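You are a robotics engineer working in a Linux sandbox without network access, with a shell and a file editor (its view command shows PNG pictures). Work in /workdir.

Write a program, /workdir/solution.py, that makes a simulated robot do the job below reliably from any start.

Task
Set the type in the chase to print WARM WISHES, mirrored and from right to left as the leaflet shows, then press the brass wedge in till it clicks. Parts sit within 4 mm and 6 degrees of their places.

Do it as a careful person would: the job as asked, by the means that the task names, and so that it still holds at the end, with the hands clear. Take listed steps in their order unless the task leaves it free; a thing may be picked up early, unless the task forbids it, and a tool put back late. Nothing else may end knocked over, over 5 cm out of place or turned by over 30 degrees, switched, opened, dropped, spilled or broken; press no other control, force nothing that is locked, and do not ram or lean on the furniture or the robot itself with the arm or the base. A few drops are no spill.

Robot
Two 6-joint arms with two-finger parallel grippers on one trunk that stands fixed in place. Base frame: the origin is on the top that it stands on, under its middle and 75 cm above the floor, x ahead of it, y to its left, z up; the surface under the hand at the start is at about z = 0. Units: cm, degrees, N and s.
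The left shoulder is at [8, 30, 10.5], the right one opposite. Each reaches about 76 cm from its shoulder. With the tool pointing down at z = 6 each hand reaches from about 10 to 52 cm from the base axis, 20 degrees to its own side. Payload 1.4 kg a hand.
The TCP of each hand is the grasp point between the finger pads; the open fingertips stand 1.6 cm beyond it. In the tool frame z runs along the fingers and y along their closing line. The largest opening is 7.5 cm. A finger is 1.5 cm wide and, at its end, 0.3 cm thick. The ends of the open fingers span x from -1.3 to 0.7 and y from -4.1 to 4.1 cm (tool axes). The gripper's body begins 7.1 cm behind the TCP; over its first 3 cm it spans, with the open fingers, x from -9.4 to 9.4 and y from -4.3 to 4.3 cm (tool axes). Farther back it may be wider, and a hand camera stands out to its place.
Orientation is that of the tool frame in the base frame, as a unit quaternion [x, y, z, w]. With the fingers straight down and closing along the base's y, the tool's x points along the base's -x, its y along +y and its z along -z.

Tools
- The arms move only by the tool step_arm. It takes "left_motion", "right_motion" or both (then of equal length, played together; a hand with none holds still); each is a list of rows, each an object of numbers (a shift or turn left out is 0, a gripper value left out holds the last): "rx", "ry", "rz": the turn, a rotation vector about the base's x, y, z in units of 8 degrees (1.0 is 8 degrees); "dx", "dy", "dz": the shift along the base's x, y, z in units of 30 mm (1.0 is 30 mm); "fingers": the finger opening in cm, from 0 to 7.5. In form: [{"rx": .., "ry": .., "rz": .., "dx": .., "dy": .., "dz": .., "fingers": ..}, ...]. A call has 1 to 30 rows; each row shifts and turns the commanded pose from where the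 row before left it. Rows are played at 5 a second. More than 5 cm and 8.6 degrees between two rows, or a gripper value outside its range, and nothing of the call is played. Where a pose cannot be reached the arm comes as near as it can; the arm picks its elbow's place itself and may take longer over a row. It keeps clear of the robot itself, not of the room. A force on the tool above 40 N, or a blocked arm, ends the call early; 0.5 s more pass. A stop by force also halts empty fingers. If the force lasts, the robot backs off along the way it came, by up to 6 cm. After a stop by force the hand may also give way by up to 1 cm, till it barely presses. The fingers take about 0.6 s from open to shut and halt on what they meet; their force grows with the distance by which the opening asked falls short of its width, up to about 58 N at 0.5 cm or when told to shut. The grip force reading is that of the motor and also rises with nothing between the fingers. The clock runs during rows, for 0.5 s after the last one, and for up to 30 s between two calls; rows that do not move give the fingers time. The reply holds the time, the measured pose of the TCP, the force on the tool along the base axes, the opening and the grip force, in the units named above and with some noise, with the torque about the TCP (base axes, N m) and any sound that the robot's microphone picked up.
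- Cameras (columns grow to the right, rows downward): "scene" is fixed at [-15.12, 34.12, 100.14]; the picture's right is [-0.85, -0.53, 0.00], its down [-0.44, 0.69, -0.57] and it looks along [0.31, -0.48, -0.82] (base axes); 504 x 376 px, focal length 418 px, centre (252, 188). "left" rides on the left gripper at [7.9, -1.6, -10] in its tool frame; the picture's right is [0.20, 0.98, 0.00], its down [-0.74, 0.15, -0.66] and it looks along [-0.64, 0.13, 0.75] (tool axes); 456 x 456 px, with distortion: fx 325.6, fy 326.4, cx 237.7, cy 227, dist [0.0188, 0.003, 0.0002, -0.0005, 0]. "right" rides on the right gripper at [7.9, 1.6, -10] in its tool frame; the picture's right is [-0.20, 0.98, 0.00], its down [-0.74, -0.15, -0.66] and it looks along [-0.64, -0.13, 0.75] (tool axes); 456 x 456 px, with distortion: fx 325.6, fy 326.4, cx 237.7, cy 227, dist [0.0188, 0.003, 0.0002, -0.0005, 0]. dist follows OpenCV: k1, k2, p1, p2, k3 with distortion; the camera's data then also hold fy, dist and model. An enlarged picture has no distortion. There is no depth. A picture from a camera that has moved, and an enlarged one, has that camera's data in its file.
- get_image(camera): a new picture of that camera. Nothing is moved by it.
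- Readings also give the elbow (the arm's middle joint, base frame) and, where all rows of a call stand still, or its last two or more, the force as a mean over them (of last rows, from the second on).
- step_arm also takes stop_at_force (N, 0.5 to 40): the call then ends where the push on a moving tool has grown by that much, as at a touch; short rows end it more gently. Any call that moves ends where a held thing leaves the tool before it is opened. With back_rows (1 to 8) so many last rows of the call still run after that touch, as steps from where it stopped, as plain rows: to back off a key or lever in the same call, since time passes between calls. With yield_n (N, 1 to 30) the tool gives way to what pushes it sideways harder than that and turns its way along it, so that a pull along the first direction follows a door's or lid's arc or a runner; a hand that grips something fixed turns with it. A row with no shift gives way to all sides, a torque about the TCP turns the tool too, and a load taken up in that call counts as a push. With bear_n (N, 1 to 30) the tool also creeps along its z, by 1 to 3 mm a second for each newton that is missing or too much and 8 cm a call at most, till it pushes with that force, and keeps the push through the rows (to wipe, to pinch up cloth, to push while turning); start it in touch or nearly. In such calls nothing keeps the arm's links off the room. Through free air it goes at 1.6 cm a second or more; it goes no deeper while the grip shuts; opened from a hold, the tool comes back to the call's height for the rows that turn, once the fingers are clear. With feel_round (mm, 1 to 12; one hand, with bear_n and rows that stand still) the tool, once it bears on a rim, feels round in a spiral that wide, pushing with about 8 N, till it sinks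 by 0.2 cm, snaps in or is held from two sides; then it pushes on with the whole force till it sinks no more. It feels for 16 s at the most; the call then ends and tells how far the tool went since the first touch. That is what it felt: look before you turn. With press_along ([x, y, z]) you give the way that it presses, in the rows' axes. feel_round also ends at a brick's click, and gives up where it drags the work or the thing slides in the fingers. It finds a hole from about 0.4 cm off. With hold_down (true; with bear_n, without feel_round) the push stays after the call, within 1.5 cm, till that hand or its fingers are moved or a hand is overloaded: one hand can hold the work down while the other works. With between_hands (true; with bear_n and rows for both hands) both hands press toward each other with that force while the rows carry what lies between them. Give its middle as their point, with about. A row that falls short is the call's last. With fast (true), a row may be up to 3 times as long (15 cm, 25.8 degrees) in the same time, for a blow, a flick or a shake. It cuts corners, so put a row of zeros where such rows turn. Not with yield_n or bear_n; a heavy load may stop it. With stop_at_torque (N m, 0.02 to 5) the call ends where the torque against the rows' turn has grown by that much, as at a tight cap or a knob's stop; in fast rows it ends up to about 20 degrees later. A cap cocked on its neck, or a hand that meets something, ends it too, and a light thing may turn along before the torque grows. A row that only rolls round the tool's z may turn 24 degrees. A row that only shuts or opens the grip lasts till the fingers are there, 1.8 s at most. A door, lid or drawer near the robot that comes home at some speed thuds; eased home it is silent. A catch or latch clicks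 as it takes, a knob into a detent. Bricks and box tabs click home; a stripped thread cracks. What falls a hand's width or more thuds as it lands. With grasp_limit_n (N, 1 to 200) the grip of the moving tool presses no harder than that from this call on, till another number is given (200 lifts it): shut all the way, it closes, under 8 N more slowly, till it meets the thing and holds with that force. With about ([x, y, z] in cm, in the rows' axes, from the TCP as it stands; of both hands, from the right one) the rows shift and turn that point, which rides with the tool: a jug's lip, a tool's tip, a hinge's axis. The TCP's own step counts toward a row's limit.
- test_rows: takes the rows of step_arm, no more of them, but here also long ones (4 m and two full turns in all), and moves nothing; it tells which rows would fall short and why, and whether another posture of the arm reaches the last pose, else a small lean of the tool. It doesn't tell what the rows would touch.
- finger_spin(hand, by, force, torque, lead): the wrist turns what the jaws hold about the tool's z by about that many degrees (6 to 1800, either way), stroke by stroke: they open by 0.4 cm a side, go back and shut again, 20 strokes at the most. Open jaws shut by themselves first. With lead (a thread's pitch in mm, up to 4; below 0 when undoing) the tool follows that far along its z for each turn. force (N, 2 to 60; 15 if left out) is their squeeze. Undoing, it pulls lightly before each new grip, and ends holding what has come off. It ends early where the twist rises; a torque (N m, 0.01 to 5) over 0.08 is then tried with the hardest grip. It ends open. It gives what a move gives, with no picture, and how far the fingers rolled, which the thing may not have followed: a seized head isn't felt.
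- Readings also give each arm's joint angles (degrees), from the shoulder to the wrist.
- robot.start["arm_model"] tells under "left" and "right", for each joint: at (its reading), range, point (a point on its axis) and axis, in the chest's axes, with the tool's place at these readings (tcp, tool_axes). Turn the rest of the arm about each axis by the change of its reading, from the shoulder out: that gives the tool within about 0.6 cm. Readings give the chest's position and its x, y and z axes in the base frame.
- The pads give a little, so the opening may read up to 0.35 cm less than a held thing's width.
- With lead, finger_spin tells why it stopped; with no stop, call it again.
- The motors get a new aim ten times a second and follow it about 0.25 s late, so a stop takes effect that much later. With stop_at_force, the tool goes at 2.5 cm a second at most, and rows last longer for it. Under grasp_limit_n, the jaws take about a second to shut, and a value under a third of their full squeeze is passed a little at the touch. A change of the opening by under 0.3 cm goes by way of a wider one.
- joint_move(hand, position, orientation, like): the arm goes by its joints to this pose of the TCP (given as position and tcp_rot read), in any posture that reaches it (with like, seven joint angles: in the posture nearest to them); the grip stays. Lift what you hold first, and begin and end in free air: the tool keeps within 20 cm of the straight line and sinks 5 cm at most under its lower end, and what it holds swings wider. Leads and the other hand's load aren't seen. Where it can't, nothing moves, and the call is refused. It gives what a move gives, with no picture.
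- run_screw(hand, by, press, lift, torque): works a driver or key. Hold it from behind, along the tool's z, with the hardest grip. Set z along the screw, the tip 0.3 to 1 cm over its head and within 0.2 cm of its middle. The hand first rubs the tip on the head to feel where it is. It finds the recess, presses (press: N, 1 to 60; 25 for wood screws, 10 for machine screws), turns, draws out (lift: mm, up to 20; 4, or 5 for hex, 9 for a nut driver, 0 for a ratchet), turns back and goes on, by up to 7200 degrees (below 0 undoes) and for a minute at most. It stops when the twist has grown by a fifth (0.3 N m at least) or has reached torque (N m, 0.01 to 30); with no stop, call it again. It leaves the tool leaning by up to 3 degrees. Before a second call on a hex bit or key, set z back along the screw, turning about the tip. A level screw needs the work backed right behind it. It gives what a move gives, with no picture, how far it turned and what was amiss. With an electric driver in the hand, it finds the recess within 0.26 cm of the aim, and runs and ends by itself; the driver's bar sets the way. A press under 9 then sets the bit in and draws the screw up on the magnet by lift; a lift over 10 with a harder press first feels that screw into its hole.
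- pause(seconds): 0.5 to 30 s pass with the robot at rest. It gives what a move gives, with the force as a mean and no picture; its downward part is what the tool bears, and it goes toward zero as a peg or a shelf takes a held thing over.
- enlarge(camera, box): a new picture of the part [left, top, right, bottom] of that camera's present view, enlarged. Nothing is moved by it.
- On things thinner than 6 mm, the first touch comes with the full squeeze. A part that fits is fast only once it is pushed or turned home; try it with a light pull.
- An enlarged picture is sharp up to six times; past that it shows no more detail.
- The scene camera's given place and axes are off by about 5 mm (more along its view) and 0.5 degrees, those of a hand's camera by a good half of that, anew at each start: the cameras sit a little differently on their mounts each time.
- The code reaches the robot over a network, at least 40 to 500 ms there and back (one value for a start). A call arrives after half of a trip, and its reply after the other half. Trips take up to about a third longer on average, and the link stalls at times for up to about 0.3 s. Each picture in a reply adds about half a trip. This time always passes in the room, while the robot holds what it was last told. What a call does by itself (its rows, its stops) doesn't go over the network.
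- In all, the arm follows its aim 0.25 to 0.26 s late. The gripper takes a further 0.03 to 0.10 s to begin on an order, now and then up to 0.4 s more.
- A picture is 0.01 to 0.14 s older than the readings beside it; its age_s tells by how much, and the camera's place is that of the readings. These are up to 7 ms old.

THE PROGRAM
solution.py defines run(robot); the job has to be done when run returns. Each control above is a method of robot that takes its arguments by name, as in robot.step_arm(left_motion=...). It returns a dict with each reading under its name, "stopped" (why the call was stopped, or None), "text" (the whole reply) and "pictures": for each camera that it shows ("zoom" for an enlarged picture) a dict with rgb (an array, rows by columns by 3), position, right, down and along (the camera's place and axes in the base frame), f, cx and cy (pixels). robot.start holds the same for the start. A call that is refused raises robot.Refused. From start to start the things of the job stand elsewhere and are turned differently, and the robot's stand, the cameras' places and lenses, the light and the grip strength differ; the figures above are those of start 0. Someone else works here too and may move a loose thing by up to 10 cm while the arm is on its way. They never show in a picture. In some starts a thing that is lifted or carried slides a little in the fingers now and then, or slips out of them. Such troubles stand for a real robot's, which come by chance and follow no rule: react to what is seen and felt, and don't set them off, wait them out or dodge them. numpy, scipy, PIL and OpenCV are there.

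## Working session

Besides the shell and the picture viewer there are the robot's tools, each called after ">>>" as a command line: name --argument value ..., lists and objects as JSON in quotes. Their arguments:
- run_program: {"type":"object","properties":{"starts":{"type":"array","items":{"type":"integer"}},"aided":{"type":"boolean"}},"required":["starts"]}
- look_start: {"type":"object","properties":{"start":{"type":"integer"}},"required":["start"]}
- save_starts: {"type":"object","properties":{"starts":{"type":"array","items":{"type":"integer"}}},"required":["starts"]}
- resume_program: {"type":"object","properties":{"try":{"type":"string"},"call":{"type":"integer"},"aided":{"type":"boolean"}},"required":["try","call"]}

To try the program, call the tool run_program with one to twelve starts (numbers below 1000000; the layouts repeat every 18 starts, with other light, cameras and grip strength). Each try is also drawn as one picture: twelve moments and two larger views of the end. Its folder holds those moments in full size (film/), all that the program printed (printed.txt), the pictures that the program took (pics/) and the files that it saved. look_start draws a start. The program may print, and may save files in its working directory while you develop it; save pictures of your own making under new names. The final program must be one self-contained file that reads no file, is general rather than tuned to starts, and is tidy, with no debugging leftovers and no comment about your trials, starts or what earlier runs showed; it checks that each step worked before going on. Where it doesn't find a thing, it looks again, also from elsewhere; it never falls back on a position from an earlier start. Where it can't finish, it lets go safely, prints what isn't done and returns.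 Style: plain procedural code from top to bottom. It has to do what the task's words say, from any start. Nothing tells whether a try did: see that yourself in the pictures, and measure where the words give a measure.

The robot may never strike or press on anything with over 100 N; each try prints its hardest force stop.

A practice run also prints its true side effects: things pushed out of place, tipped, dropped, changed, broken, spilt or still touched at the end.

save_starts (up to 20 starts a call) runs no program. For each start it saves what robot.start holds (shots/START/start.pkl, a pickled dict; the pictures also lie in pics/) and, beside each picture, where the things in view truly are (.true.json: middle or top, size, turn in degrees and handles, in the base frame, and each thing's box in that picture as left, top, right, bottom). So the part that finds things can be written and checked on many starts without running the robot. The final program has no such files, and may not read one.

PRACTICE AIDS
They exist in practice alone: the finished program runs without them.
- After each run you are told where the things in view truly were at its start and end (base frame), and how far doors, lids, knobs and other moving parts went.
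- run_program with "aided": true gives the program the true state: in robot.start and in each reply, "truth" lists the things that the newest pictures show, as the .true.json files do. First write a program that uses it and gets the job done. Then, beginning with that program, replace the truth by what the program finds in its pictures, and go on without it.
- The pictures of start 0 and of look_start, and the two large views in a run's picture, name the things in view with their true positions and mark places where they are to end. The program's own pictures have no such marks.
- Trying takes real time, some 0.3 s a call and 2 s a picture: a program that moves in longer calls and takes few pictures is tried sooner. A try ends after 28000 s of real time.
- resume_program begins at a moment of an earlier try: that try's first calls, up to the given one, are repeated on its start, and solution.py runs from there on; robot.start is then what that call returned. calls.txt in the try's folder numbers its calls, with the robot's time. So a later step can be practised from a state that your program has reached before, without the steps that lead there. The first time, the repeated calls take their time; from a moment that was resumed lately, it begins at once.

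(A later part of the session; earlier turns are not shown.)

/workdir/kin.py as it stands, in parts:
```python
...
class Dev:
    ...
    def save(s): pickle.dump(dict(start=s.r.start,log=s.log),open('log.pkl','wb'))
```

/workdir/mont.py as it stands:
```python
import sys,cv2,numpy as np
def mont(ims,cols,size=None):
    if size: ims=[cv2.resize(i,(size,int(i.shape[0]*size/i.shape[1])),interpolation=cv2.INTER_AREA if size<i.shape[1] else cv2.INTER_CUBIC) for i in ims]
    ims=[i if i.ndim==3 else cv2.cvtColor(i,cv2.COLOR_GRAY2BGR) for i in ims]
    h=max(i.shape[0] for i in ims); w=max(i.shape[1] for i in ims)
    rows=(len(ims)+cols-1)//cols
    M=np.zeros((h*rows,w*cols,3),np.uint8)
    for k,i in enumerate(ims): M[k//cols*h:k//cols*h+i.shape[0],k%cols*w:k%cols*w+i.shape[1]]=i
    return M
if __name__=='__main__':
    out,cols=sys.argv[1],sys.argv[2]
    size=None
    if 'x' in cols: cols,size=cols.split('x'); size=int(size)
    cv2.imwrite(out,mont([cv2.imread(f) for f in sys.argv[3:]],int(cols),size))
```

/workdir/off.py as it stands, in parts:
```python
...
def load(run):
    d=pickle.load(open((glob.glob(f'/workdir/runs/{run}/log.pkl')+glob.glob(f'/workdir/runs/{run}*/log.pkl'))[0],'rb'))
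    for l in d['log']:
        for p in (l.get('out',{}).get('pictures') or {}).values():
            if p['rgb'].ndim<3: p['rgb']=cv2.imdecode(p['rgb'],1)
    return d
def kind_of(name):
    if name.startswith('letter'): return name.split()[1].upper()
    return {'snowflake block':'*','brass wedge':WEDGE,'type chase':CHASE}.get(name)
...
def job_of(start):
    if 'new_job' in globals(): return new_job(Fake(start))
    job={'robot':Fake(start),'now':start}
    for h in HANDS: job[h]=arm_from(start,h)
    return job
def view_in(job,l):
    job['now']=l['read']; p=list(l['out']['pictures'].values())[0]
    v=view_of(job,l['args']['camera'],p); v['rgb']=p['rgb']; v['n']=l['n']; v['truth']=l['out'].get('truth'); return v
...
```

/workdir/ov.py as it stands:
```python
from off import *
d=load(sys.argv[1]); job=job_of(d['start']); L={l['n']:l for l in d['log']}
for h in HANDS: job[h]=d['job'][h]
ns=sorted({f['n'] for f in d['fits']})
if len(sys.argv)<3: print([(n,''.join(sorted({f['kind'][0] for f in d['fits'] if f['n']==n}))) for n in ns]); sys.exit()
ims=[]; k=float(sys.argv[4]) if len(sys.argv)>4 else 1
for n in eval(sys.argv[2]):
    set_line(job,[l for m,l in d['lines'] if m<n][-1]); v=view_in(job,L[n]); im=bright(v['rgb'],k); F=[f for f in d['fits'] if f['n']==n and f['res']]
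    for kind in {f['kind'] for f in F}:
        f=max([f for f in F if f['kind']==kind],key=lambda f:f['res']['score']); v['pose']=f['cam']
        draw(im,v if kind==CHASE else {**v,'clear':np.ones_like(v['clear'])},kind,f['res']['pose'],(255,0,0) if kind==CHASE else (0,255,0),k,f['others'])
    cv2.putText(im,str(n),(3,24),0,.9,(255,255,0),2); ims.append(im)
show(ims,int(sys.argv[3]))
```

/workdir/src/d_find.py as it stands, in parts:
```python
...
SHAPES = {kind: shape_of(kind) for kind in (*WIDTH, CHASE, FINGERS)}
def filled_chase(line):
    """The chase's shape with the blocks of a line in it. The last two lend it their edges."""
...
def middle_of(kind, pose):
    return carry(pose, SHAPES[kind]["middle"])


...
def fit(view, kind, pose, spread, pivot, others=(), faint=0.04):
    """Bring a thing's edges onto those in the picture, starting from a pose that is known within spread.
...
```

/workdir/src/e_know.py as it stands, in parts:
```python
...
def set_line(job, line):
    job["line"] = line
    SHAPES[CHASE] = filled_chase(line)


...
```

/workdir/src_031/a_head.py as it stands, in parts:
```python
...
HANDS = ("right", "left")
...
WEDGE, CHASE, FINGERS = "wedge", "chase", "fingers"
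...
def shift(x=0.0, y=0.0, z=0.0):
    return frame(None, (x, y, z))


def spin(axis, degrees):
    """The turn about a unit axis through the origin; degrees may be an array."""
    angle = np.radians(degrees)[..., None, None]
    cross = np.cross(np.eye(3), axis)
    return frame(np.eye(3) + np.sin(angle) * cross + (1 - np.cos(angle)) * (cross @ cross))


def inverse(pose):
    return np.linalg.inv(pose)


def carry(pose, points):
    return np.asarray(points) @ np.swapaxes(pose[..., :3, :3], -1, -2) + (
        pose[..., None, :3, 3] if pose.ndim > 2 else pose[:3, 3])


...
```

View /workdir/runs/032_start136/film.png

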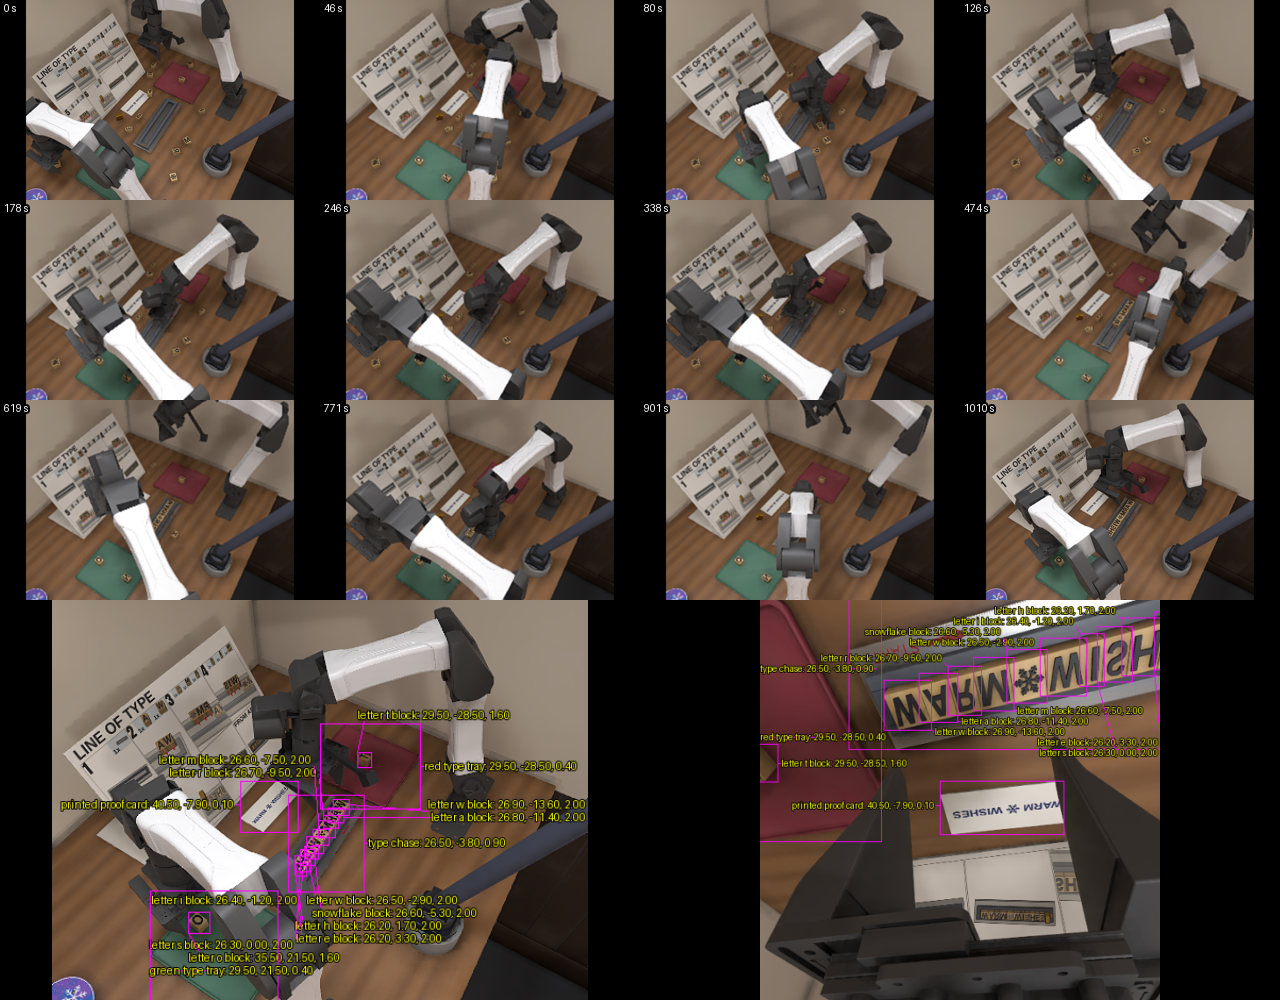

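```bash
cd /workdir && n=$(grep -n "===== S" runs/032_start136/out.txt | sed -n 3p | cut -d: -f1); tail -n +$n runs/032_start136/out.txt | grep -v "way round\|^   load" | cut -c1-110 | head -64; sed -n '/^def step_aside/,/^def make_way/p' src/b_arm.py
```

```text
===== S 624 left 0  cam -1.0 face 0 [18.6  -2.18  1.23] True 780
   sight S sight 1.00 body 0.87 ink 0.79 like 0.87 score 9.90 tan 0.74 brass 0.00 [-0.04  0.02  0.03 -1.07  0.
   sight S sight 1.00 body 0.87 ink 0.74 like 0.88 score 9.35 tan 0.75 brass 0.00 [ 0.01 -0.    0.04  0.22 -0.
   at [ 0.09  0.04  0.02  0.05 -0.03 -0.01]
   closed 2.51 52.7
   chase 2 sight 0.70 body 0.67 ink 0.51 score 21.77 [-0.03  0.01 -0.54 -1.29  1.45 -0.46]
   rolls [25.93  9.72 36.31 14.4  33.01] [0.13 0.63 0.64 0.68 0.68] [1.9  1.91 2.04 2.04]
      steer [ -0.04  -0.31   1.28 -17.16  -0.1   -0.03] [ 2. -2.  2.]
      steer [-0.04  0.09 -0.06 -0.16 -0.16 -0.11] [ 1. -1.  0.]
   chase 0.25 sight 0.43 body 0.63 ink 0.21 score 11.14 [ 0.21 -0.03  0.25  0.3  -1.33 -0.21]
      steer [-0.16  0.07  1.03 -0.44  1.34 -0.02] [ 1. -1.  0.]
      steer [-0.06  0.03  0.15  0.03  0.03 -0.09] [ 2. -4.  1.]
      steer [-0.06  0.11  0.97  0.03  0.03 -0.09] [ 2. -4.  1.]
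      steer [ 0.14  0.05  0.22  0.34 -0.47 -0.09] [ 0. -0.  1.]
      steer [-0.07 -0.02 -0.15  0.02  0.03 -0.09] [0. 1. 1.]
      follow 0.4 [-0.07 -0.02 -0.15  0.02  0.03 -0.09] [0. 1. 1.]
      follow 0.23 [-0.02  0.09 -0.12  0.    0.03 -0.09] [-0. -0. -0.]
      follow 0.04 [ 0.06  0.18 -0.09  0.06  0.11 -0.07] [ 3. -2. -2.]
      follow -0.0 [0.04 0.42 0.15 0.7  0.08 0.02] [ 3. -2.  0.]
      follow -0.05 [0.03 0.63 0.27 2.28 0.06 0.25] [ 1.  2. -0.]
      follow 0.01 [0.   0.69 0.08 2.29 0.14 0.02] [-3.  6.  1.]
      follow -0.09 [ 0.11  0.59 -0.07  2.06 -0.02 -0.38] [ 3. -4.  1.]
      follow -0.15 [-0.01  0.35 -0.21  1.52  0.28 -0.57] [-3.  3. -0.]
   chase 0.25 sight 0.43 body 0.46 ink 0.65 score 0.83 [ 0.09  0.02 -0.35  0.07 -0.09  0.19]
   chase 0.5 sight 0.44 body 0.45 ink 0.65 score 0.19 [ 0.13  0.07 -0.33  0.65 -0.48  0.28]
   MISSED -17.0 [-0.1  -0.06  0.05]
      steer [ -0.12  -0.45   0.33 -16.75   0.33  -0.56] [-1. -1. -1.]
      steer [-0.   -0.05  0.13 -0.4  -0.52 -0.42] [-2.  5. -0.]
   chase 0.25 sight 0.43 body 0.65 ink 0.14 score 13.14 [ 0.03 -0.05  0.12 -0.03 -0.59 -0.29]
      steer [-0.05 -0.1   1.3  -0.25  0.7   0.34] [-2.  5. -0.]
      steer [ 0.1   0.03  0.34  0.15 -0.18  0.18] [-1.  0.  1.]
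      steer [ 0.09 -0.01 -0.09  0.15 -0.15  0.02] [-1.  2.  1.]
      steer [ 0.09  0.07  0.9   0.15 -0.15  0.02] [-1.  2.  1.]
      steer [-0.06  0.    0.02  0.15  0.01  0.05] [-1. -0.  2.]
      follow 0.42 [-0.06  0.    0.02  0.15  0.01  0.05] [-1. -0.  2.]
      follow 0.22 [ 0.07  0.08  0.03  0.29  0.03 -0.11] [ 0. -1.  1.]
      follow 0.07 [-0.01  0.21 -0.03  0.35  0.1  -0.09] [ 4. -4.  1.]
      follow 0.06 [-0.01  0.48  0.05  0.76  0.19 -0.15] [ 3. -2.  2.]
      follow 0.01 [-0.01  0.69  0.04  2.43  0.15 -0.42] [-0.  1. -1.]
      follow 0.02 [-0.04  0.7   0.13  2.03  0.08 -0.14] [-3.  6. -1.]
      follow -0.07 [ 0.01  0.61  0.06  2.28  0.06 -0.49] [-2.  2. -0.]
      follow -0.07 [ 0.01  0.43 -0.21  1.66  0.11 -0.82] [ 2. -5.  2.]
   chase 0.25 sight 0.46 body 0.40 ink 0.64 score -3.37 [ 0.12  0.06 -0.48 -0.02  0.14  0.37]
   chase 0.5 sight 0.48 body 0.37 ink 0.63 score -6.43 [ 0.16  0.08 -0.47  0.23 -0.22  0.42]
   MISSED -17.0 [ 0.02 -0.03 -0.  ]
      steer [-0.    0.37  0.22 17.2  -0.07 -0.97] [-2.  2. -2.]
      steer [ 0.09  0.08  0.41  0.46 -0.43 -0.08] [-3.  3. -0.]
      steer [ 0.06  0.01  0.12 -0.18  0.05 -0.21] [ 2. -2.  2.]
   chase 0.25 sight 0.38 body 0.58 ink 0.71 score 7.64 [-0.09 -0.3  -0.42 -0.12  0.52  0.6 ]
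      steer [ 0.07  0.46  1.62 -0.16  0.48 -0.99] [ 2. -2.  2.]
      steer [-0.08  0.01 -0.11 -0.34  0.25 -0.15] [ 2. -2.  0.]
      steer [-0.08 -0.07  1.03 -0.34  0.25 -0.15] [ 2. -2.  0.]
      steer [ 0.04  0.09  0.54  0.07 -0.12  0.13] [ 3. -2.  6.]
      steer [ 0.1   0.08  0.52  0.63 -0.7   0.11] [ 3. -2.  6.]
      follow -0.34 [ 0.1   0.08  0.52  0.63 -0.7   0.11] [ 3. -2.  6.]
      follow -0.25 [ 0.03 -0.11  0.51  0.62 -0.69  0.2 ] [ 1. -0.  7.]
      follow -0.19 [ 0.02 -0.33  0.52  0.31 -0.96  0.55] [-0.  1.  8.]
      follow -0.13 [ 0.04 -0.55  0.61 -0.25 -0.82  0.94] [-1.  1.  9.]
      follow -0.15 [ 0.08 -0.83  0.39 -1.68 -0.84  1.09] [ 2. -2.  9.]
      follow -0.11 [ 0.05 -0.79  0.61 -1.65 -1.44  1.23] [ 1. -0. 10.]
      follow 0.0 [-0.   -0.68  0.79 -1.14 -1.58  1.01] [ 2. -1. 11.]
      follow 0.02 [ 0.01 -0.48  0.99 -0.59 -1.46  0.57] [ 1. -1. 13.]
   chase 0.25 sight 0.49 body 0.44 ink 0.64 score -1.82 [ 0.26  0.22 -0.2  -0.08  0.36 -0.42]
   chase 0.5 sight 0.44 body 0.54 ink 0.33 score 0.11 [ 0.48  0.09 -0.13  0.57 -1.71 -0.01]
def step_aside(job, hand, lane, lane_radii):
    """Take an arm away from some balls."""
    arm, now = job[hand], true_joints(job, hand)

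    def distance(joints):
        centres, radii = outline(arm, joints, WIDE_OPEN)
        return np.minimum(gap_between(centres[:, 3:], radii[3:], lane, lane_radii), 10)

    stands = ((20, 13, 0), (26, 13, 0), (35, 13, 0), (22, 22, 25), (30, 30, 45))
    poses = np.array([shift(*arm["points"][0, :2]) @ spin(Z, swing) @ pointing_down((reach, 0, height), lean=lean)
                      for swing, (reach, height, lean) in product(range(-105, 106, 15), stands)])
    joints, spare = joints_for(arm, poses)
    gain = distance(joints) - distance(now) - np.abs(joints - now).max(1) / 40
    gain[(spare < 4) | (cruise_gap(job, hand, joints) < 1.5)] = 0
    for index in np.argsort(-gain)[:6]:
        if gain[index] < 1.5 or travel(job, hand, poses[index]):
            break


def make_way(job, hand, goal):
```

```bash
cd /workdir && python - <<'EOF'
from off import *
d=pickle.load(open('runs/032_start136/log.pkl','rb'))
print([(F['n'],round(F['res']['body'],2)) for F in d['fits'] if 630<=F['n']<=720 and F['kind']=='chase' and F['res'] and F['spread'][0]<.3])
B=[]
for run in glob.glob('runs/03[12]_start*'):
    for l in open(run+'/out.txt'):
        w=l.split()
        if w[:1]==['chase'] and w[1] in('0.25','0.2') and w[2]=='sight': B.append(float(w[5]))
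B=np.array(B); print(len(B),np.percentile(B,[1,5,25,50]),(B<.52).mean())
B=[]
for run in glob.glob('runs/02[78]_start*'):
    for l in open(run+'/out.txt'):
        w=l.split()
        if w[:1]==['chase'] and w[1] in('0.25','0.2') and w[2]=='sight': B.append(float(w[5]))
B=np.array(B); print(len(B),np.percentile(B,[1,5,25,50]),(B<.52).mean())
EOF
```

```text
[(645, np.float64(0.63)), (657, np.float64(0.46)), (660, np.float64(0.65)), (672, np.float64(0.4)), (676, np.float64(0.58)), (688, np.float64(0.44)), (695, np.float64(0.48))]
662 [0.5  0.56 0.62 0.65] 0.015105740181268883
655 [0.55 0.58 0.62 0.65] 0.0015267175572519084
```

```bash
cd /workdir && python ov.py 032_start136 "[645,672]" 2 1.4; grep -c "^   chase 0.2.* body 0.\(4\|3\|5[01]\)" runs/03[12]_start*/out.txt | grep -v ":0"
```

```text
runs/031_start113/out.txt:2
runs/032_start129/out.txt:2
runs/032_start136/out.txt:6
```

View /workdir/pics/a.png

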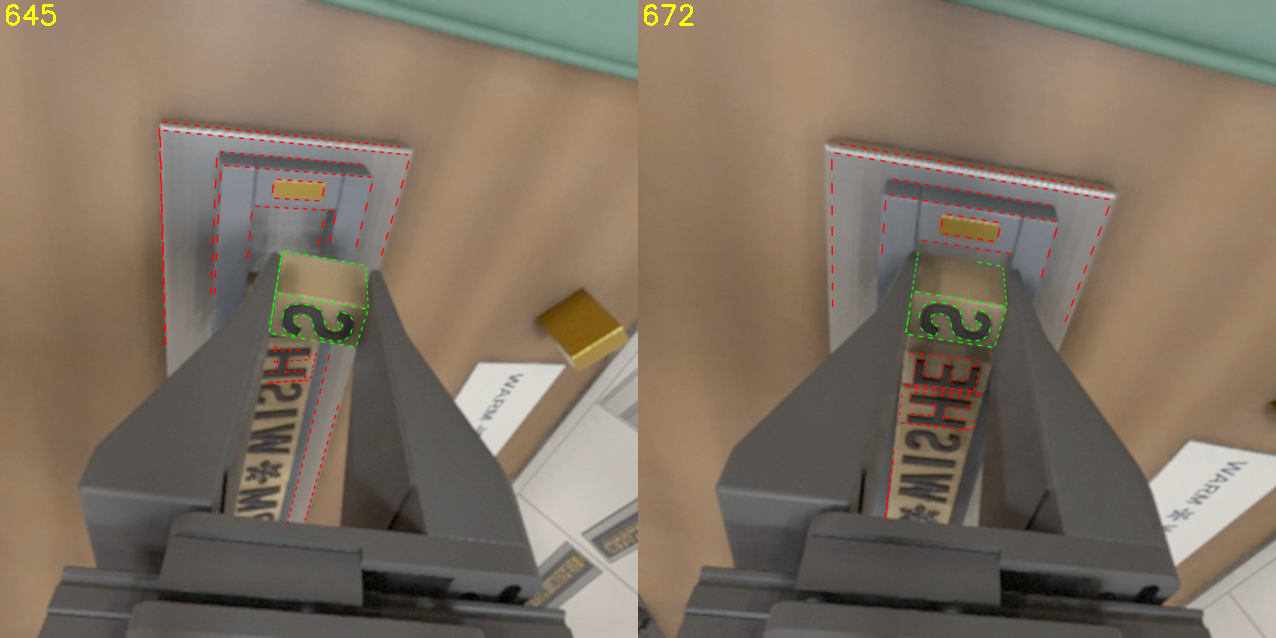

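```bash
cd /workdir && cat > t56.py <<'EOF'
import off, types
from off import *
from multiprocessing import Pool
off.say=lambda *a: None
old=types.ModuleType('old')
for f in sorted(glob.glob('/workdir/src_027/[a-z]_*.py')): exec(compile(open(f).read(),f,'exec'),old.__dict__)
def one(run):
    d=pickle.load(open(run+'/log.pkl','rb')); job=job_of(d['start']); L={l['n']:l for l in d['log']}; out=[]
    for h in HANDS: job[h]=d['job'][h]
    done=set()
    for F in d['fits']:
        if F['kind']!=CHASE or F['spread'][0]>.3 or F['n'] in done or not F['others']: continue
        done.add(F['n']); l=L[F['n']]; T=l['out'].get('truth') or []
        lf=[f for f in d['fits'] if f['n']==F['n'] and f['kind']!=CHASE and f['res']]
        c=[x for x in T if 'chase' in x['name']]
        if not lf or not c: continue
        k=lf[0]['kind']; mid=middle_of(k,lf[0]['res']['pose'])
        t=[x for x in T if kind_of(x['name'])==k]
        if not t or k==WEDGE: continue
        t=min(t,key=lambda x:np.linalg.norm(x['centre']-mid)); c=c[0]
        true=carry(inverse(shift(*c['centre'])@spin(Z,c['yaw'])@shift(z=-.9)),np.array(t['centre']))
        for p in l['out']['pictures'].values(): p['rgb']=cv2.imdecode(p['rgb'],1)
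        line=[x for m,x in d['lines'] if m<F['n']][-1]; set_line(job,line); old.SHAPES[CHASE]=old.filled_chase(line)
        v=view_in(job,l); v['pose']=F['cam']; row=[]
        for M,s in ((off,1),(off,.4),(old,1),(old,.4)):
            f=M.fit(v,CHASE,F['prior'],F['spread']*s,F['axes'],F['others'],0.07)
            row.append(np.r_[carry(inverse(f['pose']),mid)-true,f['body'],f['score']] if f else np.full(5,np.nan))
        row.append(np.r_[carry(inverse(F['prior']),mid)-true,1,0])
        out.append(row)
    return out
if __name__=='__main__':
    R=np.array(sum(Pool(2).map(one,sorted(glob.glob('runs/03[12]_start*'))),[])); np.save('t56.npy',R)
    def rep(nm,A):
        A=A[~np.isnan(A[:,0])]; e=A[:,:3]-np.median(A[:,:3],0)
        print(nm,len(A),'bias',np.median(A[:,:3],0),'p90',np.percentile(abs(e),90,axis=0),'p99',np.percentile(abs(e),99,axis=0),'max',abs(e).max(0),'weak %.3f'%(A[:,3]<.52).mean())
    for i,nm in enumerate(('ring','ring tight','old','old tight','prior')): rep(nm,R[:,i])
    for a,b in((0,1),(2,3)): rep('best %d'%a,np.where((R[:,a,4]>R[:,b,4])[:,None],R[:,a],R[:,b]))
EOF
timeout 570 python t56.py
```

```text
ring 606 bias [ 0.06  0.   -0.06] p90 [0.27 0.11 0.16] p99 [1.26 0.17 0.41] max [2.15 0.21 0.54] weak 0.018
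ring tight 606 bias [ 0.07 -0.   -0.06] p90 [0.3  0.11 0.18] p99 [1.25 0.21 0.34] max [2.14 0.29 0.63] weak 0.064
old 606 bias [ 0.06 -0.   -0.05] p90 [0.27 0.11 0.17] p99 [1.26 0.17 0.37] max [1.9  0.22 0.42] weak 0.020
old tight 606 bias [ 0.07  0.   -0.05] p90 [0.29 0.11 0.17] p99 [1.25 0.18 0.3 ] max [2.08 0.29 0.6 ] weak 0.068
prior 606 bias [ 0.1  -0.   -0.05] p90 [0.32 0.17 0.21] p99 [1.31 0.28 0.38] max [2.06 0.42 0.84] weak 0.000
best 0 606 bias [ 0.06  0.   -0.06] p90 [0.27 0.11 0.16] p99 [1.26 0.17 0.36] max [2.15 0.21 0.54] weak 0.015
best 2 606 bias [ 0.06  0.   -0.05] p90 [0.27 0.11 0.17] p99 [1.26 0.17 0.34] max [1.9  0.22 0.42] weak 0.017
```

```bash
cd /workdir && cat > t57.py <<'EOF'
from off import *
for run in sorted(glob.glob('runs/03[012]_start*')):
    d=pickle.load(open(run+'/log.pkl','rb')); L={l['n']:l for l in d['log']}; out=[]
    for n in sorted({F['n'] for F in d['fits']}):
        Fs=[F for F in d['fits'] if F['n']==n and F['res']]
        cf=[F for F in Fs if F['kind']==CHASE]; lf=[F for F in Fs if F['kind']!=CHASE and F['spread'][1]==.08]
        T=L[n]['out'].get('truth') or []; c=[x for x in T if 'chase' in x['name']]
        if not(cf and lf and c): continue
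        k=lf[0]['kind']; mid=middle_of(k,lf[0]['res']['pose']); t=[x for x in T if kind_of(x['name'])==k]
        if not t: continue
        t=min(t,key=lambda x:np.linalg.norm(x['centre']-mid)); c=c[0]
        true=carry(inverse(shift(*c['centre'])@spin(Z,c['yaw'])@shift(z=-.9)),np.array(t['centre']))
        f=max(cf,key=lambda F:F['res']['score']); e=carry(inverse(f['res']['pose']),mid)-true
        if abs(e[0])>.6: out.append('%d%s(%s) e%.1f x%.1f b%.2f'%(n,k[0],'far' if len(cf)>2 else 'near',e[0],true[0],f['res']['body']))
    if out: print(run[5:],'; '.join(out[:7]))
EOF
python t57.py
```

```text
030_start105 377I(near) e0.6 x-4.1 b0.63
030_start110 248R(near) e0.7 x4.0 b0.67; 251R(near) e0.7 x5.1 b0.72
030_start99 180M(far) e0.8 x3.7 b0.68
031_start110 435I(near) e0.6 x-3.2 b0.62
032_start126 29W(far) e0.7 x7.1 b0.73
032_start136 55W(far) e1.8 x4.7 b0.64; 63W(near) e1.4 x7.1 b0.60; 74W(near) e2.2 x7.3 b0.55; 79W(near) e2.2 x7.8 b0.54; 122A(far) e1.6 x4.6 b0.67; 130A(near) e1.7 x5.1 b0.62; 141A(near) e1.8 x4.7 b0.57
```

```bash
cd /workdir && ls src && wc -l src/*.py && cat mk.sh fin.py && cat src/h_run.py
```

```text
a_head.py
b_arm.py
c_view.py
d_find.py
dev.py
e_know.py
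f_plan.py
g_work.py
h_run.py
   146 src/a_head.py
   332 src/b_arm.py
   122 src/c_view.py
   388 src/d_find.py
    56 src/dev.py
   392 src/e_know.py
   199 src/f_plan.py
   355 src/g_work.py
   178 src/h_run.py
  2168 total
cat src/[a-z]_*.py src/dev.py prog.py > solution.py; python -c "import ast;ast.parse(open('solution.py').read())"
import glob, re, ast, sys
s = "".join(open(f).read() for f in sorted(glob.glob('/workdir/src/[a-z]_*.py')))
s = "".join(l for l in s.splitlines(True) if not l.strip().startswith('say('))
s = s.replace('def work(robot, job):\n', 'def run(robot):\n    job = new_job(robot)\n')
s = s.rstrip('\n') + '\n'
t = ast.parse(s)
names = [n.id for n in ast.walk(t) if isinstance(n, ast.Name) and isinstance(n.ctx, ast.Load)]
for n in t.body:
    if isinstance(n, (ast.FunctionDef, ast.ClassDef)) and n.name not in names and n.name != 'run': print('unused def', n.name)
    if isinstance(n, ast.Assign):
        for m in ast.walk(n.targets[0]):
            if isinstance(m, ast.Name) and isinstance(m.ctx, ast.Store) and m.id not in names: print('unused const', m.id)
    if isinstance(n, ast.FunctionDef):
        loads = {m.id for m in ast.walk(n) if isinstance(m, ast.Name) and isinstance(m.ctx, ast.Load)}
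        for m in ast.walk(n):
            if isinstance(m, ast.Name) and isinstance(m.ctx, ast.Store) and m.id not in loads and m.id != '_': print('unused var', n.name, m.id)
            if isinstance(m, ast.arg) and m.arg not in loads: print('unused arg', n.name, m.arg)
bad = [l for l in s.splitlines() if re.search(r"\b(say|f2|true_line|true_turn|truth|pickle)\b|\bopen\(", l)]; assert not bad, bad
open(sys.argv[1] if len(sys.argv) > 1 else '/workdir/final.py', 'w').write(s)
print(len(s.splitlines()), 'lines; longest', max(map(len, s.splitlines())), '; over 125:', sum(len(l) > 125 for l in s.splitlines()))
# ---------------------------------------------------------------- the job

def prepare(job):
    """Learn the cameras' mounts, the table and the chase."""
    for hand in HANDS:
        for _ in range(3):
            if calibrate_lens(job, hand):
                break
            say("lens failed", hand)
            move(job, hand, shift(-3, 0, 1) @ true_pose(job, hand))
    survey(job)
    say("chase", job["chase"] and job["chase"]["pose"][:3, 3], "".join(t["kind"][0] if t["sure"] else "?" for t in job["things"]))
    locate_chase(job)


def recover(job, hand, kind):
    """Open a hand that has lost its part, and look where the part fell."""
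    place = true_pose(job, hand)[:3, 3] * (X + Y)
    say("   SLIPPED", place)
    job[hand]["held"] = None
    rise(job, hand, max(0.0, 10 - true_pose(job, hand)[2, 3]))
    open_wide(job, hand)
    lose(job, kind, place)
    inspect(job, place, distance=24, span=24)


def handle(job, thing, grip, put):
    """Take a thing and set it into the line, or put it down in a pose. Returns whether it is in the line."""
    hand, kind, place = grip["hand"], thing["kind"], place_of(thing)
    if not hover(job, hand, levelled(kind, thing["pose"]) @ inverse(grip["in_hand"]), grip["width"] + SPREAD):
        return False
    if not pick(job, thing, grip):
        say("   pick failed")
        still = known_near(job, kind, place)
        examine(job, still[0]) if still else lose(job, kind, place)
    elif put is not None:
        put_down(job, hand, put) or set_aside(job, hand)
    elif set_in_line(job, hand):
        return True
    else:
        say("   set failed")
        if job[hand]["held"]:
            set_aside(job, hand)
        locate_chase(job, [hand])
    return False


def slot_filled_by(job, thing):
    """The next slot, if a block stands in it already."""
    kind, seat = thing["kind"], inverse(job["chase"]["pose"]) @ thing["pose"]
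    for turn in (0, 180) if kind in EITHER_WAY else (0,):
        slot = next_slot(job, kind) @ spin(Z, turn)
        if (np.abs(difference(seat, slot)) < (0.4, 0.35, 0.5, 7, 7, 6)).all() and kind != WEDGE:
            return slot
    return None


def set_part(job, kind):
    """Bring the next part into the line."""
    for _ in range(40):
        thing = locate(job, kind)
        slot = slot_filled_by(job, thing)
        if slot is not None:
            say("   in its slot already")
            forget(job, thing)
            set_line(job, job["line"] + [(kind, slot)])
            return
        plan = plan_move(job, thing)
        if plan is None:
            say("   no plan", kind, place_of(thing))
            if not search(job, place_of(thing), 16):
                examine(job, thing)
            continue
        say("=====", kind, job["robot"].n, plan[0]["hand"], int(plan[0]["lean"]), "LOOSE" * plan[0]["loose"], "cam", np.sign(plan[0]["in_hand"][0, 0]), "face", face_of(thing["pose"]), place_of(thing), plan[1] is None or (plan[1][:2, 3], face_of(plan[1])), round(job["now"]["clock"]))
        try:
            if handle(job, thing, *plan):
                say("TRUE", true_line(job))
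                return
        except Slipped:
            recover(job, plan[0]["hand"], kind)
    raise Stuck(f"part {kind} would not go into the line")


def pressing_pose(turn, point):
    """The pose with this turn that has the lowest end of the shut fingertips at a point."""
    tips = carry(turn, FINGER_EDGE[1:3])
    return shift(*point - tips[tips[:, 2] < tips[:, 2].min() + 0.25].mean(0)) @ turn


def hover_to_press(job, top):
    """Bring a hand over the wedge's top, with its fingers as near to upright as can be. Returns that hand."""
    yaws, leans = np.array(list(product(range(0, 360, 30), (0, 8, -8, 16, -16, 26, -26, 38)))).T
    tools = np.array([pressing_pose(spin(Z, yaw) @ spin(Y, 180 - lean), top) for yaw, lean in zip(yaws, leans)])
    costs = np.array([reach_cost(job, hand, tools, 1.0, obstacles(job, top)) + np.abs(leans) / 5
                      + np.abs(joints_for(job[hand], tools)[0] - true_joints(job, hand)).max(1) / 100 for hand in HANDS])
    for side, index in zip(*np.unravel_index(np.argsort(costs, axis=None)[:8], costs.shape)):
        if costs[side, index] < np.inf and hover(job, HANDS[side], tools[index]):
            say("   press with", HANDS[side], yaws[index], leans[index], costs[side, index])
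            return HANDS[side]
    raise Stuck("no hand gets above the wedge")


def press_wedge(job):
    """Press on the wedge's top with shut fingers. Returns whether it has clicked; one that is not in its gap is left alone."""
    slot = job["line"][-1][1]
    set_line(job, job["line"][:-1])
    hand = hover_to_press(job, carry(job["chase"]["pose"] @ slot, WEDGE_TOP * Z))
    for force in (10, 14, 20):
        open_wide(job, hand)
        for span, reach in ((40, 2), (22, 0.4)):
            view = look(job, hand, carry(job["chase"]["pose"], slot[:3, 3]), span)
            sight_chase(job, view, reach, boxes_of(WEDGE, job["chase"]["pose"] @ slot))
        seat = seat_of(job, view, WEDGE, slot)
        if seat is None or force > 10 and seat[0, 3] - slot[0, 3] > 0.2:
            break
        top = carry(job["chase"]["pose"], (seat[0, 3], 0, FLOOR + WEDGE_TOP))
        above = pressing_pose(frame(true_pose(job, hand)[:3, :3]), top + 0.6 * Z)
        set_fingers(job, hand, 0)
        move(job, hand, raised(above, 0.4), pace=0.8)
        settle(job, hand, above, 0.15)
        bear_down(job, hand, force)
        say("   PRESS", force, difference(true_pose(job, hand), above), job["heard"])
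        play(job, hand, [np.r_[0.5 * Z, 0, 0, 0]] * 5)
        move(job, hand, raised(above, HOVER))
        if has_clicked(job):
            set_line(job, job["line"] + [(WEDGE, slot)])
            return True
    lose(job, WEDGE, carry(job["chase"]["pose"], slot[:3, 3]))
    locate_chase(job)
    return False


def parts_astray(job):
    """Look along the finished line, twice where need be. Returns the kinds of the blocks that are not seen in their slots."""
    line, unseen = job["line"], set(range(len(LINE)))
    for slant, first in product((15, 30), (8, 4, 0)):
        group = unseen & set(range(first, first + 4))
        point = carry(job["chase"]["pose"], line[first + 2][1][:3, 3])
        hand = group and aim(job, HANDS, point, 22, slant=slant)
        view = hand and look(job, hand, point, 24)
        if view and sight_chase(job, view, 2):
            for index in group:
                set_line(job, line[:index] + line[index + 1:])
                if seat_of(job, view, *line[index]) is not None:
                    unseen.remove(index)
            set_line(job, line)
    return [line[index][0] for index in sorted(unseen)]


def let_go(job):
    """Lower whatever is held until it rests, let go of it and lift the hands."""
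    for hand in HANDS:
        if job[hand]["held"]:
            height = load_of(job, hand)[2, 3]
            job[hand]["held"] = None
            move(job, hand, raised(true_pose(job, hand), -height), pace=0.5, stop_at_force=10)
            set_fingers(job, hand, min(opening(job, hand) + 1.5, WIDE_OPEN))
        rise(job, hand, max(0.0, 10 - true_pose(job, hand)[2, 3]))


def work(robot, job):
    try:
        prepare(job)
        for kind in LINE:
            set_part(job, kind)
        job["heard"].clear()
        for _ in range(3):
            set_part(job, WEDGE)
            if has_clicked(job) or press_wedge(job):
                break
        else:
            raise Stuck("the wedge has not clicked")
        astray = parts_astray(job)
        print("Not seen in place: " + " ".join(astray) if astray else "The line is set and the wedge has clicked home.")
    except (Stuck, robot.Refused) as trouble:
        let_go(job)
        print(f"Stopped: {trouble}. Not done:", *[*LINE, WEDGE][len(job["line"]):])
    say("TRUE", true_line(job))
```

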